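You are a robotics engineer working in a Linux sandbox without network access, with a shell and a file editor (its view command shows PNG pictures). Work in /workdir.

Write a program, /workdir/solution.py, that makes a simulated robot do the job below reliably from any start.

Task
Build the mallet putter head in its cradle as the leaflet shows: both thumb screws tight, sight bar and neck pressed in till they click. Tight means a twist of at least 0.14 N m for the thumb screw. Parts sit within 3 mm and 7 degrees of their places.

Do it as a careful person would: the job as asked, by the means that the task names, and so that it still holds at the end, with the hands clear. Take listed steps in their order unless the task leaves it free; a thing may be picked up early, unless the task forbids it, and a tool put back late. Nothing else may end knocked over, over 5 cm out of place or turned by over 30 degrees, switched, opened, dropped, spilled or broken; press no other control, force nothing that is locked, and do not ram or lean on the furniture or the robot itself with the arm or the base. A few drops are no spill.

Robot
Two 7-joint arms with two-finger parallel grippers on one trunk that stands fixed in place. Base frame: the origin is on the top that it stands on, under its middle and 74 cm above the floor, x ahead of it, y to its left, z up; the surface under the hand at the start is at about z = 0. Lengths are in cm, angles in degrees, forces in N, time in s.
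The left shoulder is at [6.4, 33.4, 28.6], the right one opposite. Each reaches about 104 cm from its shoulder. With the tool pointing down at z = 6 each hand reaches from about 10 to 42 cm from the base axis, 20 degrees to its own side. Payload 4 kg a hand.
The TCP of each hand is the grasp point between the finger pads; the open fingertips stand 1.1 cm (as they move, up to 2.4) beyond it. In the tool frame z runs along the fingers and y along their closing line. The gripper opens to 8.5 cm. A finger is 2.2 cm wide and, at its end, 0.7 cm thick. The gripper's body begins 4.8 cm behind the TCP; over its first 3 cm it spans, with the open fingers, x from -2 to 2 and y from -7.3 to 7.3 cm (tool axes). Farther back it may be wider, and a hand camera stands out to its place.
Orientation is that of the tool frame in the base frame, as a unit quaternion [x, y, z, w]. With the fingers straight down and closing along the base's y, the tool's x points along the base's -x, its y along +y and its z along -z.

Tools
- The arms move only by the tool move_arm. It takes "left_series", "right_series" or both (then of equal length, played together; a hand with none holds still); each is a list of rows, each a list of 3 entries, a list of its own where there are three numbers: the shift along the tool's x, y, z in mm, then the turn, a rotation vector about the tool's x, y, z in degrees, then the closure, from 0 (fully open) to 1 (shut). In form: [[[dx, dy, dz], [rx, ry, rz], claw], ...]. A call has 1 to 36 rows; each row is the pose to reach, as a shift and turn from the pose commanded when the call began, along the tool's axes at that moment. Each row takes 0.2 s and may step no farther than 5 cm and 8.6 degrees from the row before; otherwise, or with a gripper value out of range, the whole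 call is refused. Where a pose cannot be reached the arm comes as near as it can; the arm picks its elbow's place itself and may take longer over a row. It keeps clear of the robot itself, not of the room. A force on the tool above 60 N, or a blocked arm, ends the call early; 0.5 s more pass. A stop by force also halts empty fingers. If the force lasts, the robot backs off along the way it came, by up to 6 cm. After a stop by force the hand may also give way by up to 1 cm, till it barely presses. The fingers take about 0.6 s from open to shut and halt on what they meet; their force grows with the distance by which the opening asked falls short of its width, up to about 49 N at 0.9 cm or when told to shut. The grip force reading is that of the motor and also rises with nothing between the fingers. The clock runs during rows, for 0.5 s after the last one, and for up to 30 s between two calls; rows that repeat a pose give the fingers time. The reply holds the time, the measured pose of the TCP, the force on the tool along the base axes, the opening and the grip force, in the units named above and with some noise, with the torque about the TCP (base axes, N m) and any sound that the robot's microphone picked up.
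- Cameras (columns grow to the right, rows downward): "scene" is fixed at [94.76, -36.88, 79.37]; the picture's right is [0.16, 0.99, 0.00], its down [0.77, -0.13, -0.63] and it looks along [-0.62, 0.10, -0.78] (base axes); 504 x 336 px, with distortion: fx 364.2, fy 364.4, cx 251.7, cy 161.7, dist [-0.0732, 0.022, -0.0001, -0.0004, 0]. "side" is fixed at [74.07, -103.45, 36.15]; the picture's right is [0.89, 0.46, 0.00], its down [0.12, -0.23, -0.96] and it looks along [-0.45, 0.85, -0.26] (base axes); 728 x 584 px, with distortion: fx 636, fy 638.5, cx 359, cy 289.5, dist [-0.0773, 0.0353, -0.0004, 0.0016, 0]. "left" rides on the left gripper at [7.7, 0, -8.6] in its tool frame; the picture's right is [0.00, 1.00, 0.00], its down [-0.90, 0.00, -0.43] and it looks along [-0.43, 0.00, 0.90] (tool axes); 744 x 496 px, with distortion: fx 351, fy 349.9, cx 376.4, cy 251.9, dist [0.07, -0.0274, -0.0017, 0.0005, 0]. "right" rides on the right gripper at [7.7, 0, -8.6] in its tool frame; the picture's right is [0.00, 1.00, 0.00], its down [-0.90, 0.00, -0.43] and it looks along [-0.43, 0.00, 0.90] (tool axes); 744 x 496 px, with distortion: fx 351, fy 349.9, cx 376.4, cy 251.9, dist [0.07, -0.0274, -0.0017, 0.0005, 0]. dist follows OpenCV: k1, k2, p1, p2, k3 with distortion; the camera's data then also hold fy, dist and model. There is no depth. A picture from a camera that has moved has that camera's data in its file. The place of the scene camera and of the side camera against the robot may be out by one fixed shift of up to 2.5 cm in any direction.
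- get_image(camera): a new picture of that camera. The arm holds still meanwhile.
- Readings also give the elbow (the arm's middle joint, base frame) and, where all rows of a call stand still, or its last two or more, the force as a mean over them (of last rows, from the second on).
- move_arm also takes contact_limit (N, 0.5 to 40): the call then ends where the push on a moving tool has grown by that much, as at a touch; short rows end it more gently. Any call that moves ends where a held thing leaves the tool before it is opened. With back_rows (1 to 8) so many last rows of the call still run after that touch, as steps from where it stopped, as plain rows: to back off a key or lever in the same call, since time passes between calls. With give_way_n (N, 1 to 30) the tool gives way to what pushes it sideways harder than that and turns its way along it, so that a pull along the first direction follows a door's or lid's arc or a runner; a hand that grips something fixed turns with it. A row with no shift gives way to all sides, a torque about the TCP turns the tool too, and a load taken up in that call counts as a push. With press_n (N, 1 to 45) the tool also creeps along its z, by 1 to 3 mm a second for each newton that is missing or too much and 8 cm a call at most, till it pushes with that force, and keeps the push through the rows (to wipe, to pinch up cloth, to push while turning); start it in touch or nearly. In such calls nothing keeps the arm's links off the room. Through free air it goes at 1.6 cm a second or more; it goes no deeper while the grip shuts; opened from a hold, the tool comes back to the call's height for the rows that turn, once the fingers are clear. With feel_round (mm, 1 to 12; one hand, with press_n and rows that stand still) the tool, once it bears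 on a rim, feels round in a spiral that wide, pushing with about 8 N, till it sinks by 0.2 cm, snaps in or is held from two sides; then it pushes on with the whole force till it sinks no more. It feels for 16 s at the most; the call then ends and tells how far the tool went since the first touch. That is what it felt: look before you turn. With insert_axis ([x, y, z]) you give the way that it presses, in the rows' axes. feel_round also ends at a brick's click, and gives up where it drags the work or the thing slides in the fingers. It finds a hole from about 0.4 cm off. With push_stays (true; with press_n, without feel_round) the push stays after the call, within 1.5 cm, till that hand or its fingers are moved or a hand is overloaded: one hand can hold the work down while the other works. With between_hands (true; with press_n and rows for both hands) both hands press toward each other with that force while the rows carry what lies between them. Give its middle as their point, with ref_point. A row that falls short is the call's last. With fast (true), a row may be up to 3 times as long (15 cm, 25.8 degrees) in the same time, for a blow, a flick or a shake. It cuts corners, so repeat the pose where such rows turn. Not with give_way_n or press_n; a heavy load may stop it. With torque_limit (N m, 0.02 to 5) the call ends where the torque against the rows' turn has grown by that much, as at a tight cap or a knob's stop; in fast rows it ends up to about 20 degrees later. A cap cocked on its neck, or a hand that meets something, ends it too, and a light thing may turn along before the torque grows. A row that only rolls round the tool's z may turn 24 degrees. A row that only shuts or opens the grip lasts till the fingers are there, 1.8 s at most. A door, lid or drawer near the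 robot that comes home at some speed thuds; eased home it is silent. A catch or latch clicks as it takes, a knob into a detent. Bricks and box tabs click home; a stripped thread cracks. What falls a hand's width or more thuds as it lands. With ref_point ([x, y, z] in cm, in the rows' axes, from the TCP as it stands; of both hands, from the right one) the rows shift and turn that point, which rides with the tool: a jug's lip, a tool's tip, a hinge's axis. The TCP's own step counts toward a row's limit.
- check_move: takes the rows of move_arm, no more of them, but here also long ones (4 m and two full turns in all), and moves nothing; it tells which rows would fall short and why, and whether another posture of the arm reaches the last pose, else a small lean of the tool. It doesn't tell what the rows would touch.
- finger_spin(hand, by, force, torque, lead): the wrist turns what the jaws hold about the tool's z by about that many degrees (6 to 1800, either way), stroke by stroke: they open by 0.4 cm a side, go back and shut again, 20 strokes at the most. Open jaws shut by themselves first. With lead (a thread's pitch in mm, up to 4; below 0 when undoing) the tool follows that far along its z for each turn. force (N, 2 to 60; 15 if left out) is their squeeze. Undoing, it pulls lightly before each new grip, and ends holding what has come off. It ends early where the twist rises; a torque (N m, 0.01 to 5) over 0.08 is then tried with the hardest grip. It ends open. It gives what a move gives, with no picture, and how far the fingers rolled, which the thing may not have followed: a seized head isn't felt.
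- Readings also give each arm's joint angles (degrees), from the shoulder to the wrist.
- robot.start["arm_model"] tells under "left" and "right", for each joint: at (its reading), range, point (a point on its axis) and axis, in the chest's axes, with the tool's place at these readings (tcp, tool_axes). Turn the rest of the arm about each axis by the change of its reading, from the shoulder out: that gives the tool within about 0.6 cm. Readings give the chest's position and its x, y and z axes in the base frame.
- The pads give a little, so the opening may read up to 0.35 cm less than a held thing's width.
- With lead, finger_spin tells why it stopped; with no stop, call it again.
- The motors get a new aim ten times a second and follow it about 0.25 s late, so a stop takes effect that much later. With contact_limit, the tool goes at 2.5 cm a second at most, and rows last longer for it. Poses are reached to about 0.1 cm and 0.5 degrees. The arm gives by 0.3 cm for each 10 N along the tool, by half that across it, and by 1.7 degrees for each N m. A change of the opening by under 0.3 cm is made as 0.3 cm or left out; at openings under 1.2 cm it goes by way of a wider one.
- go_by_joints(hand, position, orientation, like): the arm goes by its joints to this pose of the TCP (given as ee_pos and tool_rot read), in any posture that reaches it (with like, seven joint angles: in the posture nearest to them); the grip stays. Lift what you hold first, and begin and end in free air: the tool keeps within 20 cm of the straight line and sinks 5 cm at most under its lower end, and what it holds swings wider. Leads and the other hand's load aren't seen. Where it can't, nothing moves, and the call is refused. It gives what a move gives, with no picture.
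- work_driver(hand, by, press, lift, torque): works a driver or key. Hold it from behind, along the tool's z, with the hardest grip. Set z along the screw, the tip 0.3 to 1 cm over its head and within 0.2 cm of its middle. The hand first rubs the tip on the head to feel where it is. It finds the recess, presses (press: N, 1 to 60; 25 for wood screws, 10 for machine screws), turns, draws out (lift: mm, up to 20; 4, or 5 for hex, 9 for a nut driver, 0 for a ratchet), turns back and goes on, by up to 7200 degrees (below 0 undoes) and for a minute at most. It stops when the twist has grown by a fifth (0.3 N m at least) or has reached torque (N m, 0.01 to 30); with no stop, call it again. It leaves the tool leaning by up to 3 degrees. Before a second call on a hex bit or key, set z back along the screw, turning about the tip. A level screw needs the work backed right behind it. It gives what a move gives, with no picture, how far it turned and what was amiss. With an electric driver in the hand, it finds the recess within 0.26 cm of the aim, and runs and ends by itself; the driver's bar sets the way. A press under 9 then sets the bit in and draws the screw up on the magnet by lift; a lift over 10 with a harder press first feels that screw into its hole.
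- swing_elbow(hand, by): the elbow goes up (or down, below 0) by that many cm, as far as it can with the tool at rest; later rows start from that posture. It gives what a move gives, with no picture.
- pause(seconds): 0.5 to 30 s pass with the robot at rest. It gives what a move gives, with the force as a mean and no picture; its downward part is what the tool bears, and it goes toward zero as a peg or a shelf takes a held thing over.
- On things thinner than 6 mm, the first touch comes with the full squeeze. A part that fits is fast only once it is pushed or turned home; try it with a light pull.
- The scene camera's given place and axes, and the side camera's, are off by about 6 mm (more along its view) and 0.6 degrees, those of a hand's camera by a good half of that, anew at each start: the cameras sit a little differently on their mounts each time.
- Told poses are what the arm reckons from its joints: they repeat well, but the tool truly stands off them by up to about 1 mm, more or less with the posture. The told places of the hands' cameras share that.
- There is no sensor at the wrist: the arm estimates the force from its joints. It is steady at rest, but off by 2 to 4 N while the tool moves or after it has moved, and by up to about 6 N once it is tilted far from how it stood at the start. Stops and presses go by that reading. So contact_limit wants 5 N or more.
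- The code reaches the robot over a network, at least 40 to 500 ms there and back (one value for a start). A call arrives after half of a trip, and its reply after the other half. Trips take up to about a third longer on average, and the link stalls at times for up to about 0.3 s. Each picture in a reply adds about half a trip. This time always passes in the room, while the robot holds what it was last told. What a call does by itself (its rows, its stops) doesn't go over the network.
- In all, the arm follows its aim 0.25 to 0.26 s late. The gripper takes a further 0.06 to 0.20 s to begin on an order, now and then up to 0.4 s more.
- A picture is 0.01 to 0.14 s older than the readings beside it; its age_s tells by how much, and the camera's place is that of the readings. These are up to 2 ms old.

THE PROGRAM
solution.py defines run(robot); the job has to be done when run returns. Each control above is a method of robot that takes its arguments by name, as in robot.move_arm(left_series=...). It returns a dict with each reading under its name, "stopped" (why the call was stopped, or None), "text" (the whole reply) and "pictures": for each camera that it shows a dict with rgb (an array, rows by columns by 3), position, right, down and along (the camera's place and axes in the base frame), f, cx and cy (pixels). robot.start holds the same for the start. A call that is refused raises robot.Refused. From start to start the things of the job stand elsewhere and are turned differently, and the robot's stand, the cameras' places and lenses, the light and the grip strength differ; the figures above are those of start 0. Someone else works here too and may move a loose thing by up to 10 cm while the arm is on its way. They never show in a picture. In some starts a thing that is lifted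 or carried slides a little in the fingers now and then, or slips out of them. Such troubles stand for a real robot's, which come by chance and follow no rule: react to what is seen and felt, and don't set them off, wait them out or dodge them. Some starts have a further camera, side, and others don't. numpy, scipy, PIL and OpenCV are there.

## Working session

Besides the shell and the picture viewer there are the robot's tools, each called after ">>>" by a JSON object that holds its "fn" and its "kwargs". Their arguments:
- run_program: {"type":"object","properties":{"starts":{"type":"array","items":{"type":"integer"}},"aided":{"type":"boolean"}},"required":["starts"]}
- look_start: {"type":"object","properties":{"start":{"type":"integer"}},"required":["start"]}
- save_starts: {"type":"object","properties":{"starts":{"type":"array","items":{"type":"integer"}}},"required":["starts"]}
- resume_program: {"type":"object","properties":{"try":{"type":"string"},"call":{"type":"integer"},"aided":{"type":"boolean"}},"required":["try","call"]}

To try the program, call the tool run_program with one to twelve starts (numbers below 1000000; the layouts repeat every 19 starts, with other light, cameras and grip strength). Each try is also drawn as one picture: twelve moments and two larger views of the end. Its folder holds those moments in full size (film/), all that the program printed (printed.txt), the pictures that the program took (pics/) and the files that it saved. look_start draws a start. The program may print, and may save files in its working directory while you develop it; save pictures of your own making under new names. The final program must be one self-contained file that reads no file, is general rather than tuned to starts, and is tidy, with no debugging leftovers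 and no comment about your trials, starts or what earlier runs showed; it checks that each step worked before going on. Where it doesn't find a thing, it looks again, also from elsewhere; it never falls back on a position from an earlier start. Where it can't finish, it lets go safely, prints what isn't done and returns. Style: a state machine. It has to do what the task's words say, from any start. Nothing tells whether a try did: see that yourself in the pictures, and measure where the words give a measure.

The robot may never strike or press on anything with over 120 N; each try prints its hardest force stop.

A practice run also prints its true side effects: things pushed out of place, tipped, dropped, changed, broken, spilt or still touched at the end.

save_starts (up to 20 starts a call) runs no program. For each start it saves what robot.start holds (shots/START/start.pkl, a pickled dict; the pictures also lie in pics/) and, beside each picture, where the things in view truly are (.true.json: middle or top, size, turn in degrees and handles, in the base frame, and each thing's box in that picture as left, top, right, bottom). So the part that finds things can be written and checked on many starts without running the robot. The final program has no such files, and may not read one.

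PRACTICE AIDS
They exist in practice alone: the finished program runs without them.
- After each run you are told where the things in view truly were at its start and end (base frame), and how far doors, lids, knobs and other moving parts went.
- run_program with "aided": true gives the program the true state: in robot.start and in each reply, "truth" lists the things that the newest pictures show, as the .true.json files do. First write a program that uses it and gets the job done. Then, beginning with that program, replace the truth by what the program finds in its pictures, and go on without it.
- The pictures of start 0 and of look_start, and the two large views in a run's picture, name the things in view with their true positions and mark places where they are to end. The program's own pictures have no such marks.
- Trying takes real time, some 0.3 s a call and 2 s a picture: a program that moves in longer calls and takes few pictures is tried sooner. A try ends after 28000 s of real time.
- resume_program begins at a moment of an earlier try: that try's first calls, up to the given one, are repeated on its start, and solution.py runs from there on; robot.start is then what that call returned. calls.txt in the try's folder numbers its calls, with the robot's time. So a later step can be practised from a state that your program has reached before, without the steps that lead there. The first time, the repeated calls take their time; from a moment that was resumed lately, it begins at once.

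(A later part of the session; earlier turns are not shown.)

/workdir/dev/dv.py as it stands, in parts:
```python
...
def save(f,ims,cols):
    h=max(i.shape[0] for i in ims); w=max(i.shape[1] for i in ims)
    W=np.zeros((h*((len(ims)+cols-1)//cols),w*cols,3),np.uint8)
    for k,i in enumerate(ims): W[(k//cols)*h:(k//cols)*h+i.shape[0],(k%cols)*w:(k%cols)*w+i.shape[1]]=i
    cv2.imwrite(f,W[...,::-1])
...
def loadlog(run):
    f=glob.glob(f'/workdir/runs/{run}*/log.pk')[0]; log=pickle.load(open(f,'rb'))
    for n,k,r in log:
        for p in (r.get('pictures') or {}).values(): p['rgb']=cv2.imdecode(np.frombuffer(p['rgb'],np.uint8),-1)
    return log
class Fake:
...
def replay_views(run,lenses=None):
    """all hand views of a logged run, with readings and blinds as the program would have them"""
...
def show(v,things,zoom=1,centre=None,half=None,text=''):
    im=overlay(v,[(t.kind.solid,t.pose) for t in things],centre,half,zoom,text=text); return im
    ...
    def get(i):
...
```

```bash
cd /workdir && awk '/Done: mallet body/{f=1} f{print} /Done: face insert/{exit}' runs/012_start30/trace.txt | cut -c1-210 | head -70
```

```text
>> Done: mallet body into the cradle
CHOOSE t=76
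LOCATE t=76
   #57 pic
    face insert [51.50 -32.15 1.40|y142.0 t0.0] 0.72/0.62 s20 
PLAN t=86
    right w0.5 seat=True cost 2.3 n1 pick [ 45.   1.   5.   0.  -0. -39.] place [ 28.  18.   5.   0.   0. -63.] [32.38 -24.18 1.14|y135.6 t0.0]
APPROACH t=86
   #62 pic
PICK t=91
   #63 move_arm {'contact_limit': 15} z7.52 F [-2.5, -0.4, 0.6] o 2.47  
   #64 move_arm {'contact_limit': 10} z5.39 F [-1.8, -0.2, 0.1] o 2.47  
>> face insert into its slot: the jaws shut to 0.00 cm, which is not the face insert
LOCATE t=100
   #72 swing_elbow {'hand': 'right', 'by': 30} z12.38 F [-1.0, -0.3, 0.3] o 8.52  
   #73 pic
    face insert [51.07 -31.84 0.00|y142.6 t0.0] 0.85/0.66 s17 
    missing ['brass weight']
PLAN t=109
    right w0.5 seat=True cost 2.8 n1 pick [ 45.   1.   4.  -0.   0. 141.] place [ 28.  18.   5.   0.   0. 117.] [32.38 -24.18 1.14|y-44.4 t0.0]
APPROACH t=109
   #78 pic
PICK t=114
   #79 move_arm {'contact_limit': 15} z6.13 F [-2.1, -0.3, 1.0] o 2.52  
   #80 move_arm {'contact_limit': 10} z3.96 F [-0.8, -0.1, -0.6] o 2.52  
   #85 pic
CARRY t=125
ALIGN t=128
   #90 pic
   follow n28 firm 0.60 slid 0.69 (-0.01 -0.00 +0.55|-0.1 +9.8 -0.3)
   fit anchor cradle 0.73 (-0.04 -0.06 -0.07|+0.0 +0.0 -0.1)
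   fit anchor mallet body 0.78 (-0.00 -0.01 -0.00|-0.0 +0.0 -0.0)
    place z 5.58
LOWER t=128
   #91 move_arm {'contact_limit': 10} z8.17 F [-2.0, 0.7, -0.4] o 0.48  
   #95 move_arm {'contact_limit': 8} z6.70 F [0.5, -1.2, 1.9] o 0.43 STOP stopped in row 11 (right hand): the force on the tool changed by as much as was asked; the commanded pose now lies on the row's line, as
   #96 move_arm {'press_n': 12, 'feel_round': 3} z6.72 F [1.6, 3.4, 8.1] o 0.43  the right tool went since the first touch: [0.4, -0.69, 0.02]
RELEASE t=144
CHECK t=148
   #101 pic
   fit anchor cradle 0.62 (+0.02 -0.06 -0.02|+0.0 +0.0 -0.4)
   fit anchor mallet body 0.75 (-0.00 -0.01 -0.00|+0.0 +0.0 +0.1)
   seat face insert 0.69/0.18 (-0.01 -0.10 +0.00|+0.5 -0.0 +0.2)
>> Done: face insert into its slot
```

```bash
cd /workdir && awk '/Done: mallet body/{f=1} f{print}' runs/012_start26/trace.txt | cut -c1-190 | head -75; grep -h "follow" runs/012_*/trace.txt | awk '{print $2,$4,$6,$7,$8,$9,$10,$11,$12}' | grep -v "0.00 .0.00 .0.00|.0.0 .0.0 .0.0" | head -20; grep -c follow runs/012_*/trace.txt
```

```text
>> Done: mallet body into the cradle
CHOOSE t=204
LOCATE t=204
   #155 pic
    face insert [35.13 -50.86 0.15|y-91.1 t0.0] 0.72/0.90 s18 
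PLAN t=218
    right w0.5 seat=True cost 6.3 n1 pick [ 29.  -2.   4. -30.  -1.  91.] place [ 28.  45.   5. -21.  21.  46.] [25.85 -30.08 1.17|y-89.6 t0.0]
APPROACH t=218
   #160 pic
PICK t=224
   #161 move_arm {'contact_limit': 15} z6.32 F [1.2, -0.3, 1.6] o 2.52  
   #162 move_arm {'contact_limit': 10} z4.27 F [0.4, 0.6, 3.2] o 2.52  
   #167 pic
CARRY t=233
ALIGN t=236
   #172 pic
   follow n18 firm 0.87 slid 0.94 (+0.15 -0.00 +0.32|-0.1 +9.9 -0.1)
   fit anchor cradle 0.84 (-0.05 +0.02 -0.03|+0.0 -0.0 +0.1)
   fit anchor mallet body 0.87 (-0.01 -0.00 -0.00|+0.0 +0.0 -0.0)
    place z 5.47
LOWER t=236
   #173 move_arm {'contact_limit': 10} z8.02 F [1.3, 0.0, 1.8] o 0.44  
   #177 move_arm {'contact_limit': 8} z6.29 F [0.2, 1.1, 2.9] o 0.44 STOP stopped in row 13 (right hand): the force on the tool changed by as much as was asked; the commanded pose now lies o
   #178 move_arm {'press_n': 12, 'feel_round': 3} z5.90 F [0.8, 0.2, 2.4] o 0.48 STOP the right tool went since the first touch: [0.22, 0.2, -0.38] stopped in row 3 (right hand): it sank and
RELEASE t=255
CHECK t=258
   #183 pic
   fit anchor cradle 0.63 (+0.09 +0.07 +0.02|+0.0 -0.0 -0.0)
   fit anchor mallet body 0.77 (+0.07 +0.00 -0.00|+0.0 -0.0 -1.1)
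   seat face insert 0.34/-0.01 (-0.02 +0.00 -0.00|-0.0 -0.0 +0.0)
   #186 pic
   fit anchor cradle 0.76 (-0.01 +0.01 -0.07|-0.0 +0.0 -0.3)
   fit anchor mallet body 0.81 (+0.01 +0.00 -0.00|-0.0 -0.0 -0.1)
   seat face insert 0.40/-0.06 (+0.02 +0.01 -0.00|-0.0 +0.1 +0.2)
>> face insert into its slot: the face insert is not in its seat
CHOOSE t=264
SEARCH t=264
   #189 pic
    missing ['face insert']
CHOOSE t=267
SEARCH t=267
   #196 pic
    missing ['face insert']
CHOOSE t=277
SEARCH t=277
   #201 pic
    missing ['face insert']
CHOOSE t=283
SEARCH t=283
   #206 swing_elbow {'hand': 'right', 'by': 30} z23.24 F [0.1, -1.0, 2.8] o 8.53  
   #207 pic
    missing ['face insert']
CHOOSE t=292
SEARCH t=292
   #214 pic
CHOOSE t=303
LOCATE t=303
   #217 swing_elbow {'hand': 'right', 'by': 30} z9.49 F [-0.4, 0.0, 1.8] o 8.53  
   #218 pic
    face insert [1.68 -35.92 0.00|y134.7 t0.0] 0.52/0.64 s0 
PLAN t=312
    right w5.4 seat=False cost 14.4 n2 pick [  28. -137.    3.   -2.   45.    2.] place [49. 51.  3.  5. 45. -6.] [20.55 -11.45 0.00|y135.0 t0.0]
APPROACH t=312
   #222 check right hand would fall short: row 1 (row 1: the arm would meet the robot's body; short by 2.0 cm and 0.0 degrees; another posture of the arm reaches the last pose)
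>> face insert into its slot: the hand cannot get to the face insert like this
PLAN t=316
    right w5.4 seat=False cost 16.9 n2 pick [  33. -137.    2.   -2.   60. -178.] place [ 34.   3.   2.  45.  40. 132.] [20.55 -11.45 0.00|y-135.0 t0.0]
APPROACH t=316
   #229 pic
>> face insert into its slot: the face insert does not lie as it did
LOCATE t=326
   #232 swing_elbow {'hand': 'right', 'by': 30} z9.36 F [0.0, -0.3, 1.4] o 8.53  
   #233 pic
>> face insert into its slot: the face insert is not where it was seen
    face insert [1.68 -35.92 0.00|y134.7 t0.0] 0.52/0.64 s0 
n18 0.87 0.94 (+0.15 -0.00 +0.32|-0.1 +9.9 -0.1) 
n28 0.60 0.69 (-0.01 -0.00 +0.55|-0.1 +9.8 -0.3) 
n21 0.69 0.77 (-0.02 +0.00 -0.02|+0.0 -0.4 -0.0) 
runs/012_start22/trace.txt:15
runs/012_start24/trace.txt:14
runs/012_start26/trace.txt:5
runs/012_start27/trace.txt:20
runs/012_start30/trace.txt:14
```

```bash
cd /workdir && python3 - <<'E'
import sys; sys.path.insert(0,'dev')
from dv import *
log=loadlog('012_start26')
ims=[]
for c in (160,167,172,183,186):
    r=log[c][2]; p=list(r['pictures'].values())[0]
    u=[u for u in r.get('truth') or [] if u['name']=='face insert']
    print(c,{k:u[0][k] for k in ('centre','yaw','tilt')} if u else None, r['right_ee_pos'])
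    if c<180: ims.append(cv2.resize(p['rgb'][150:400,250:500],None,fx=2,fy=2,interpolation=cv2.INTER_CUBIC))
    else:
        b=u[0]['box']; x,y=(b[0]+b[2])//2,(b[1]+b[3])//2; ims.append(cv2.resize(p['rgb'][max(y-100,0):y+100,x-100:x+100],None,fx=2.5,fy=2.5,interpolation=cv2.INTER_CUBIC))
save('tmp/x.png',ims,3)
E
```

```text
Traceback (most recent call last):
  File "<stdin>", line 8, in <module>
KeyError: 'right_ee_pos'
```

View /workdir/tmp/x.png

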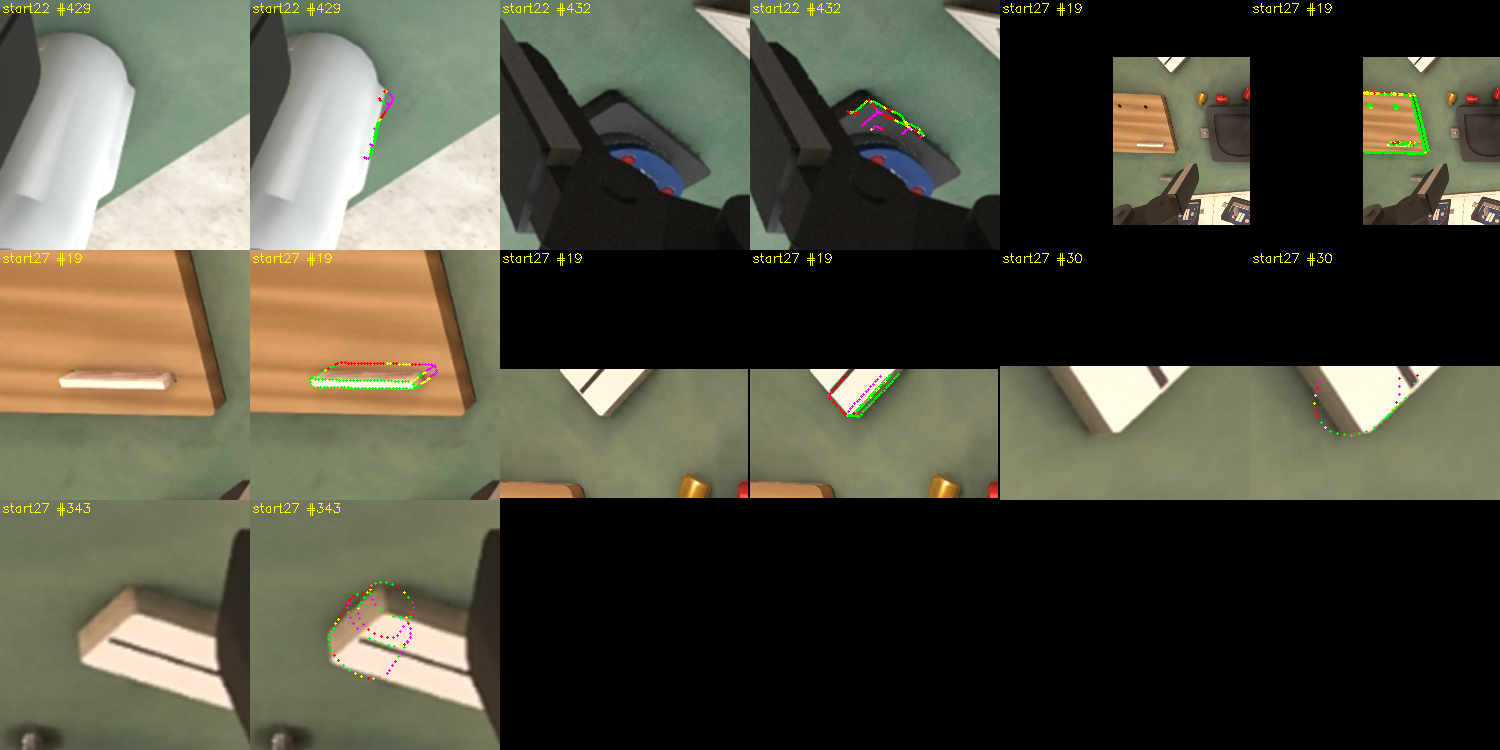

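```bash
cd /workdir && rm tmp/x.png; python3 - <<'E'
import sys; sys.path.insert(0,'dev')
from dv import *
log=loadlog('012_start26')
ims=[]
for c in (160,167,172,183,186):
    r=log[c][2]; p=list(r['pictures'].values())[0]
    u=[u for u in r.get('truth') or [] if u['name']=='face insert']
    print(c,{k:u[0].get(k) for k in ('centre','yaw','tilt')} if u else None)
    if c<180: ims.append(cv2.resize(p['rgb'][150:400,250:500],None,fx=2,fy=2,interpolation=cv2.INTER_CUBIC))
    else:
        b=u[0]['box']; x,y=(b[0]+b[2])//2,(b[1]+b[3])//2; ims.append(cv2.resize(p['rgb'][max(y-100,0):y+100,x-100:x+100],None,fx=2.5,fy=2.5,interpolation=cv2.INTER_CUBIC))
save('tmp/x.png',ims,3)
E
```

```text
160 {'centre': [35.1, -50.9, 1.3], 'yaw': -91.0, 'tilt': 0}
167 {'centre': [35.1, -50.9, 1.3], 'yaw': -91.0, 'tilt': 1}
172 {'centre': [25.7, -30.1, 6.5], 'yaw': -90.0, 'tilt': 2}
183 {'centre': [25.9, -30.1, 3.4], 'yaw': -91.0, 'tilt': 27}Traceback (most recent call last):
  File "<stdin>", line 11, in <module>
KeyError: 'box'
```

View /workdir/tmp/x.png

```text
The path /workdir/tmp/x.png does not exist. Please provide a valid path.
```

```bash
cd /workdir && python3 - <<'E'
import sys; sys.path.insert(0,'dev')
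from dv import *
vs={v.call:v for v in replay_views('012_start26')}
ims=[]
for c in (160,167,172,183,186):
    v=vs[c]
    if c<180: ims.append(cv2.resize(v.rgb[150:400,250:500],None,fx=2,fy=2,interpolation=cv2.INTER_CUBIC))
    else: ims.append(show(v,[],2.5,(25.9,-30.1,3.4),100))
save('tmp/x.png',ims,3)
E
```

```text
(no output)
```

View /workdir/tmp/x.png

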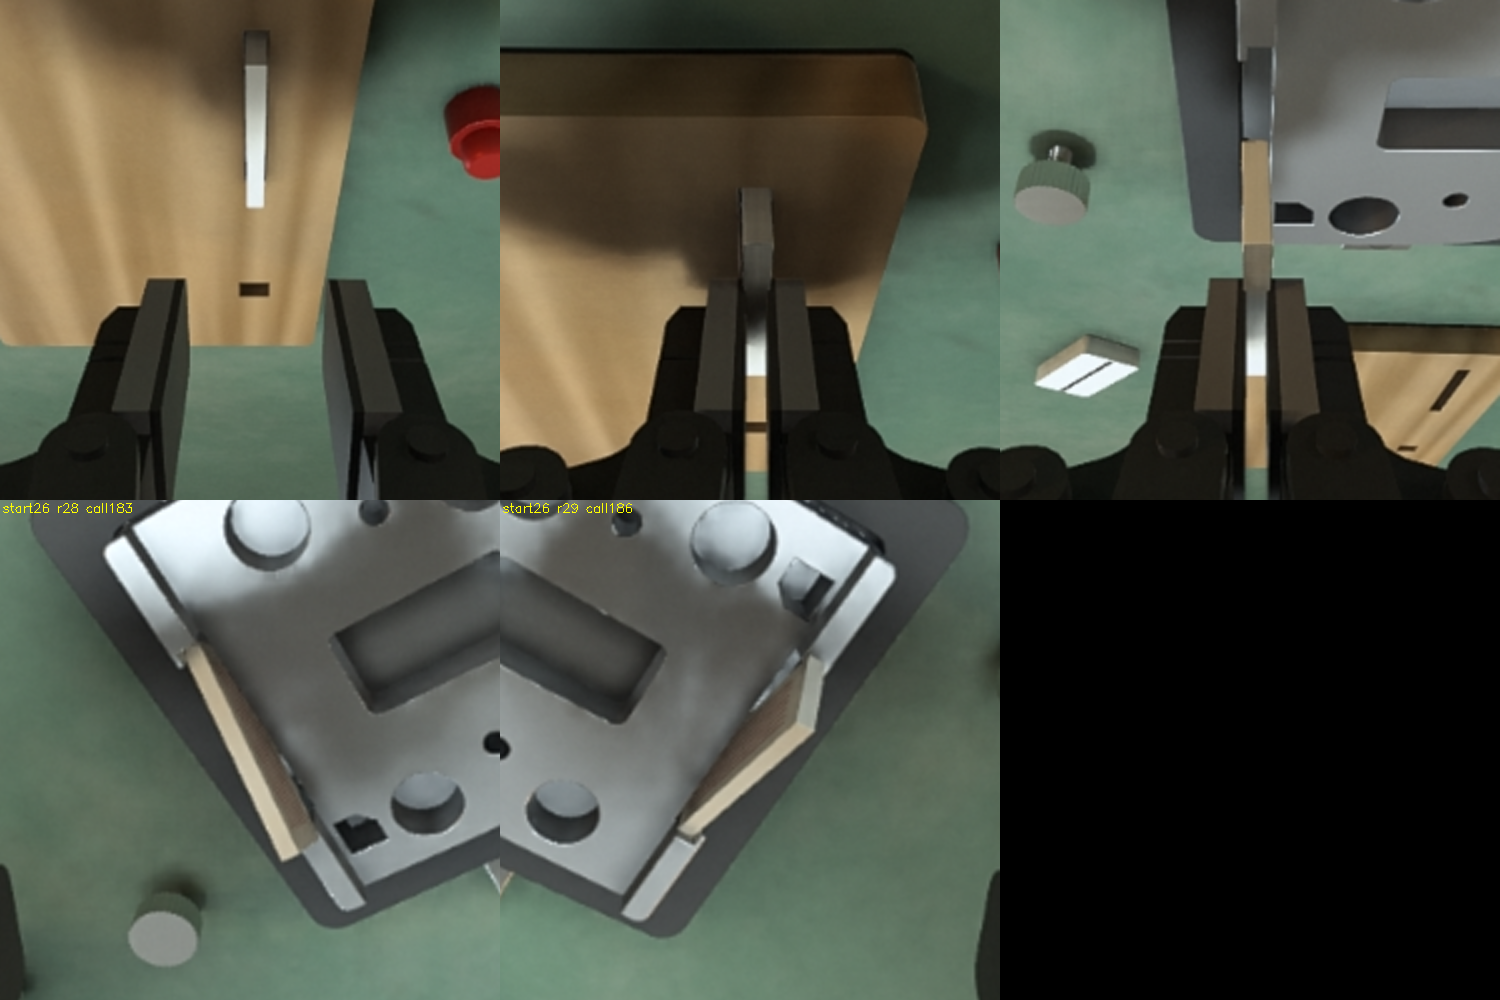

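```bash
cd /workdir && grep -B14 -A8 "no way with the crown" runs/012_start24/trace.txt | cut -c1-230; echo ======; grep -n ">>\|seat=" runs/012_start27/trace.txt | cut -c1-190; grep -h "seat face insert" runs/01[012]*/trace.txt | cut -c1-40 | tr '\n' ' '
```

```text
   #225 swing_elbow {'hand': 'right', 'by': 30} z15.00 F [0.4, -0.8, 1.9] o 8.51  
   #226 pic
   #231 pic
    crown plate [0.44 18.69 0.72|y-0.5 t7.8] 0.78/0.94 s14 LOOSE
PLAN t=285
    right w2.1 seat=True cost 3.7 n1 pick [ 56. 100.   3.  -8.  -0.  79.] place [34. 41.  5. -0.  0. 94.] [28.73 -13.78 2.52|y-45.7 t0.1]
APPROACH t=285
   #238 pic
PICK t=293
   #239 move_arm {'contact_limit': 15} z5.47 F [0.8, -0.8, 2.1] o 4.06  
   #240 move_arm {'contact_limit': 10} z3.42 F [-0.3, 0.0, 2.6] o 4.06  
   #245 pic
CARRY t=304
   #247 check right hand would fall short: row 3, 4, 5, 6, 7, 8 (row 3: the arm would meet the other arm; short by 2.4 cm and 2.0 degrees; another posture of the arm reaches the last pose)
>> crown plate on to the body: no way with the crown plate like this
PUT_BACK t=304
CARRY t=304
ALIGN t=305
   #251 pic
   follow n279 firm 0.95 slid 0.95 (-0.00 +0.00 -0.00|+0.0 +0.0 +0.0)
    place z 3.47
LOWER t=305
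   #252 move_arm {'contact_limit': 10} z3.80 F [-0.2, -0.8, 0.7] o 2.05  
======
27:    right w4.4 seat=True cost 1.7 n1 pick [ 49.  74.   3.  -0.  -0. -63.] place [ 36.  48.   4.  -0.  -0. -47.] [30.45 -9.94 0.76|y-89.8 t0.0]
48:>> Done: mallet body into the cradle
54:    right w0.5 seat=True cost 2.6 n1 pick [26.  6.  4. -0.  0. 83.] place [30. 49.  5.  0.  0. 41.] [25.79 -10.03 1.17|y-89.6 t0.0]
77:>> Done: face insert into its slot
83:    right w1.2 seat=True cost 1.3 n1 pick [ 34.  66.   4.   0.   0. -79.] place [ 35.  50.   5.   0.   0. -65.] [28.71 -5.89 1.09|y165.5 t0.0]
106:>> Done: brass weight into the left front pocket
113:    left w2.1 seat=False cost 14.1 n3 pick [ 54. -72.   3.   0.  -0. -45.] place [ 40. -78.   3.   0.   0.  33.] [13.49 -6.96 0.90|y-31.0 t90.0]
123:>> brass weight into the right front pocket: the brass weight slipped out of the fingers
135:    left w1.8 seat=False cost 9.8 n2 pick [  56.  -58.    3.  -31.   27. -131.] place [ 34. -42.   3. -45.   2.  87.] [14.25 -6.20 0.00|y-135.0 t0.0]
156:    left w1.2 seat=True cost 1.3 n1 pick [ 40. -78.   4.  -0.   0. 109.] place [ 52. -64.   5.  -0.  -0.  94.] [28.77 -14.06 1.09|y-149.8 t0.0]
179:>> Done: brass weight into the right front pocket
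187:    left w1.8 seat=False cost 13.3 n3 pick [ 46. -68.   3.  -3.   3.  45.] place [ 34. -62.   3.   0.   0. -73.] [21.54 2.49 0.90|y-31.0 t90.0]
209:    left w1.8 seat=False cost 9.6 n2 pick [  37.  -14.    2.  -52.   29. -119.] place [ 45. -80.   3.  19.  23. -40.] [22.65 3.25 0.00|y60.0 t0.0]
230:    left w1.2 seat=True cost 1.3 n1 pick [ 34. -61.   4.   0.  -0.  31.] place [ 48. -56.   5.  -0.  -0.  26.] [33.34 -6.89 1.15|y150.0 t0.1]
253:>> Done: red weight into the left rear pocket
260:    left w2.1 seat=False cost 14.5 n3 pick [ 50. -71.   3.   0.   0.  69.] place [ 34. -61.   3.   0.   0.  16.] [21.54 2.49 0.90|y-45.0 t90.0]
263:>> red weight into the right rear pocket: the red weight does not lie as it did
266:>> red weight into the right rear pocket: the red weight is not where it was seen
274:    left w1.8 seat=False cost 12.9 n3 pick [ 43. -73.   3.  -0.   0.  39.] place [ 33. -62.   3.   0.   0. -73.] [20.84 2.84 0.90|y-31.0 t90.0]
296:    left w1.8 seat=False cost 9.6 n2 pick [  36.  -14.    2.  -52.   30. -120.] place [ 45. -80.   3.  19.  23. -40.] [21.95 3.60 0.00|y60.0 t0.0]
317:    left w1.2 seat=True cost 1.3 n1 pick [  33.  -62.    4.    0.   -0. -120.] place [  54.  -59.    5.   -0.   -0. -121.] [33.38 -13.09 1.18|y0.0 t0.1]
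340:>> Done: red weight into the right rear pocket
348:    right w4.1 seat=True cost 1.7 n1 pick [ 59.  67.   3. -10.  -1.  96.] place [ 36.  48.   5.   0.   0. -48.] [30.59 -10.00 2.59|y-90.2 t0.1]
371:>> Done: crown plate on to the body
378:    right w0.6 seat=False cost 16.2 n2 pick [  49.   88.    3.  -53.   28. -118.] place [ 60.  48.   3.  22.  20. -48.] [29.27 11.65 0.99|y104.0 t90.0]
401:    right w2.0 seat=False cost 7.4 n2 pick [ 45.  83.   3. -30.  -4.  98.] place [ 45.  17.   2.  58.  13. 103.] [34.55 5.00 0.00|y120.0 t0.0]
423:    right w2.0 seat=True cost 0.3 n1 pick [  48.   53.    3.    0.   -0. -100.] place [ 36.  46.   6.   0.   0. -91.] [31.06 -6.64 2.51|y135.0 t0.1]
433:>> left thumb screw in and tight: the thumb screw slipped out of the fingers
445:>> left thumb screw in and tight: the thumb screw is not in its seat
453:    left w2.0 seat=True cost 5.3 n1 pick [ 52. -66.   3.  21.  18. -48.] place [ 42. -37.   6. -30.  -4. -83.] [31.07 -6.61 2.51|y-120.2 t0.1]
502:>> Done: left thumb screw in and tight
508:    left w2.0 seat=True cost 5.7 n1 pick [ 46. -77.   4. -20. -23. 139.] place [ 46. -44.   6. -29.  -8. 105.] [31.10 -13.31 2.64|y-119.3 t0.1]
511:>> right thumb screw in and tight: the thumb screw does not lie as it did
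517:    left w2.0 seat=True cost 6.6 n1 pick [ 53. -72.   4. -29.  -7. 103.] place [ 54. -44.   6. -29.   8.  75.] [31.10 -13.31 2.64|y-149.3 t0.1]
523:>> right thumb screw in and tight: the fingers met something on their way down
528:    left w2.0 seat=True cost 7.2 n1 pick [ 43. -85.   4.  -4. -30. 173.] place [ 42. -47.   6. -25. -16. 122.] [31.10 -13.31 2.64|y-104.3 t0.1]
531:>> right thumb screw in and tight: the thumb screw does not lie as it did
536:    right w2.0 seat=True cost 7.5 n1 pick [31. 63.  3.  1. 45. -2.] place [ 54.  48.   6. -10.  44.  13.] [31.10 -13.31 2.64|y-119.3 t0.1]
539:>> right thumb screw in and tight: the thumb screw does not lie as it did
545:    left w2.0 seat=True cost 7.8 n1 pick [  46.  -97.    4.   19.  -23. -142.] place [  43.  -77.    6.   27.  -14. -117.] [31.10 -13.31 2.64|y-14.3 t0.1]
548:>> right thumb screw in and tight: the hand cannot get to the thumb screw like this
550:    left w2.0 seat=True cost 7.4 n1 pick [ 41. -70.   3. -33. -30. -48.] place [ 45. -36.   6. -45.  -5. -83.] [31.10 -13.31 2.64|y-119.3 t0.1]
590:>> Done: right thumb screw in and tight
596:    left w5.1 seat=True cost 2.1 n1 pick [ 55. -80.   3.  -0.  -0. 117.] place [ 50. -60.   6.   0.   0. -29.] [30.79 -9.97 3.02|y91.1 t0.0]
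635:>> Done: sight bar pressed in
641:    left w2.7 seat=False cost 9.7 n2 pick [ 56. -42.   3. -39. -23. 121.] place [ 56. -61.   6. -22. -39. -30.] [32.05 -39.76 0.15|y89.1 t0.0]
663:    right w2.7 seat=True cost 0.6 n1 pick [ 32. -12.   6.  -1.   6. -78.] place [28. 43.  8.  0.  0. 47.] [26.79 -14.04 1.79|y-89.7 t0.1]
702:>> Done: neck pressed in
705:>> The putter head is built.
   seat face insert 0.91/0.32 (-0.02 -0.    seat face insert 0.89/0.34 (-0.00 -0.    seat face insert 0.89/0.34 (-0.01 -0.    seat face insert 0.92/0.36 (-0.00 -0.    seat face insert 0.34/-0.01 (-0.02 +0    seat face insert 0.40/-0.06 (+0.02 +0    seat face insert 0.95/0.35 (+0.02 -0.    seat face insert 0.69/0.18 (-0.01 -0. 
```

```bash
cd /workdir && cat dev/slide.py dev/snap.py dev/rp.py | cut -c1-260
```

```text
"""true in-hand pose over time (aided runs): prints only holds in which it changed"""
import sys,pickle,glob,numpy as np
from scipy.spatial.transform import Rotation as R
for run in sys.argv[1:]:
    log=pickle.load(open(glob.glob(f'/workdir/runs/{run}*/log.pk')[0],'rb')); cur={}; st=dict(log[0][2]); nh=0
    def flush(h):
        global nh
        a=cur.pop(h,None)
        if a and len(a)>2:
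            nh+=1; d=np.array([x[2] for x in a])-a[0][2]
            if np.abs(d[:,:3]).max()>.22 or np.abs(d[:,3]).max()>2.6: print(run,a[0][1],' '.join('#%d(%.1f %.1f %.1f|%.0f)'%(x[0],*e) for x,e,p in zip(a,d,np.r_[d[:1]+9,d[:-1]]) if np.abs((e-p)/[.15,.15,.15,1.5]).max()>1),'last #%d'%a[-1][0])
    for i,(n,k,r) in enumerate(log):
        st.update(r)
        if n=='get_image': continue
        for h in('left','right'):
            if st[h+'_finger_force']>15 and st[h+'_opening']>.2:
                p=np.array(st[h+'_ee_pos']); M=R.from_quat(st[h+'_tool_rot']).as_matrix()
                ts=[t for t in st.get('truth',[]) if 'centre' in t and (h not in cur or t['name']==cur[h][0][1])]
                if not ts: continue
                t=min(ts,key=lambda t:np.linalg.norm(t['centre']-p-2*M[:,2])); lean=np.degrees(np.arccos(-M[2,2]))
                if np.linalg.norm(t['centre']-p)<8: cur.setdefault(h,[]).append((i,t['name'],np.r_[M.T@(t['centre']-p),abs(t['tilt']-lean) if lean<12 else 0]))
            else: flush(h)
    print(run,'holds',nh)
"""python3 dev/snap.py RUN: replays and stores every view with the scene as known at the next robot call (tmp/snap_RUN.pk, plain data)"""
import sys; sys.path.insert(0,'/workdir/dev')
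from rp import *
def plain(t,G): return dict(kind=t.kind.name,pose=t.pose.copy(),seated=t.seated,held=t.held,matches=t.matches,colour=t.colour,scale=t.scale,loose=t.spread is G['LOOSE'])
for run in sys.argv[1:]:
    G={}; d=glob.glob(f'/workdir/runs/{run}*/')[0]; exec(compile(open(d+'solution.py').read(),d+'solution.py','exec'),G); G['print']=lambda *a:None
    log=loadlog(run); out={}
    class R2(Replay):
        def __getattr__(s,name):
            f=Replay.__getattr__(s,name)
            def g(**kw):
                if s.i in out and 'after' not in out[s.i]: out[s.i]['after']=[plain(t,G) for t in job.scene.things]; out[s.i]['error']=out[s.i].pop('lens').error.copy()
                return f(**kw)
            return g
    rb=R2(log,10**6); job=G['Job'](G['Spy'](rb)); look=G['Arm'].look
    def spylook(s,other):
        v=look(s,other); f=sys._getframe(1); names=[]
        while f: names.append(f.f_code.co_name); f=f.f_back
        out[rb.i]=dict(side=s.side,state=names[names.index('_jobrun')-1],step=job.steps[0].name if job.steps else '',lens=v.lens,mount=v.lens.mount,reading=v.reading,opening=v.opening,blinds=v.blinds,
            before=[plain(t,G) for t in job.scene.things],part=job.scene.things.index(job.part) if job.part in job.scene.things else None,held=job.hold.pose.copy() if job.hold else None,mat=job.scene.mat.astype(np.float16),table=np.packbits(job.scene.table))
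        return v
    G['Arm'].look=spylook
    try: job.run()
    except End: pass
    pickle.dump({k:v for k,v in out.items() if 'after' in v},open(f'/workdir/tmp/snap_{run}.pk','wb')); print(run,len(out),'views; replayed to',rb.i,'of',len(log))
"""replay a logged run offline: python3 dev/rp.py RUN CALL -> job object at that call (import use)"""
import sys,os; os.environ['REPLAY']='1'; sys.path.insert(0,'/workdir/dev')
import pickle,glob,cv2,numpy as np
class End(Exception): pass
def loadlog(run):
    f=glob.glob(f'/workdir/runs/{run}*/log.pk')[0]; log=pickle.load(open(f,'rb'))
    for n,k,r in log:
        for p in (r.get('pictures') or {}).values(): p['rgb']=cv2.imdecode(np.frombuffer(p['rgb'],np.uint8),-1)
    return log
class Replay:
    class Refused(Exception): pass
    def __init__(s,log,upto): s.log=log; s.start=log[0][2]; s.i=0; s.upto=upto
    def __getattr__(s,name):
        def f(**kw):
            s.i+=1
            if s.i>s.upto or s.i>=len(s.log): raise End()
            n,k,r=s.log[s.i]
            if n!=name: print('DIVERGED at',s.i,n,name); raise End()
            return r
        return f
def replay(run,upto,src=None):
    G={}; d=glob.glob(f'/workdir/runs/{run}*/')[0]
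    src=src or (d+'solution.py' if os.path.exists(d+'solution.py') else '/workdir/solution.py')
    exec(compile(open(src).read(),src,'exec'),G)
    job=G['Job'](G['Spy'](Replay(loadlog(run),upto)))
    try: job.run()
    except End: pass
    return G,job
```

```bash
cd /workdir && ls && wc -l src/*.py dev/*.py && cat build.sh
```

```text
build.sh
dev
pics
runs
shots
solution.py
src
start0
tmp
    19 src/00_head.py
   216 src/10_geometry.py
    71 src/15_hand.py
   197 src/20_models.py
   259 src/30_view.py
   428 src/40_find.py
   217 src/50_arm.py
    59 src/55_scene.py
   292 src/60_plan.py
   100 src/65_rig.py
   465 src/70_job.py
    45 dev/col.py
    16 dev/d1.py
    12 dev/d2.py
     9 dev/d3.py
   146 dev/dv.py
    19 dev/e1.py
    19 dev/e2.py
    30 dev/e3.py
    27 dev/e4.py
    31 dev/e5.py
    12 dev/g1.py
    30 dev/h1.py
    33 dev/h2.py
     9 dev/h3.py
    88 dev/hook.py
    32 dev/kin0.py
    15 dev/m2.py
    13 dev/m3.py
    19 dev/m4.py
    32 dev/m5.py
    23 dev/m6.py
     9 dev/m7.py
    22 dev/m8.py
    42 dev/m_all.py
    19 dev/m_body.py
    16 dev/mont.py
    56 dev/ov.py
     5 dev/p1.py
    48 dev/p2.py
    10 dev/p3.py
     5 dev/pk2png.py
    16 dev/q1.py
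    19 dev/q2.py
    27 dev/rect.py
    28 dev/rp.py
    23 dev/slide.py
    25 dev/snap.py
    13 dev/sv.py
    11 dev/t1.py
     5 dev/t2.py
    12 dev/tab.py
    41 dev/x2.py
    18 dev/x3.py
    15 dev/x4.py
    12 dev/x5.py
    10 dev/x6.py
    41 dev/xlib.py
  3531 total
#!/bin/bash
# ./build.sh            final program; ./build.sh dev [extra files]  with logging hook
cd /workdir
if [ "$1" = dev ]; then shift; cat src/*.py "$@" dev/hook.py > solution.py; else cat src/*.py > solution.py; fi
python3 -m py_compile solution.py && wc -l solution.py; rm -rf __pycache__
```

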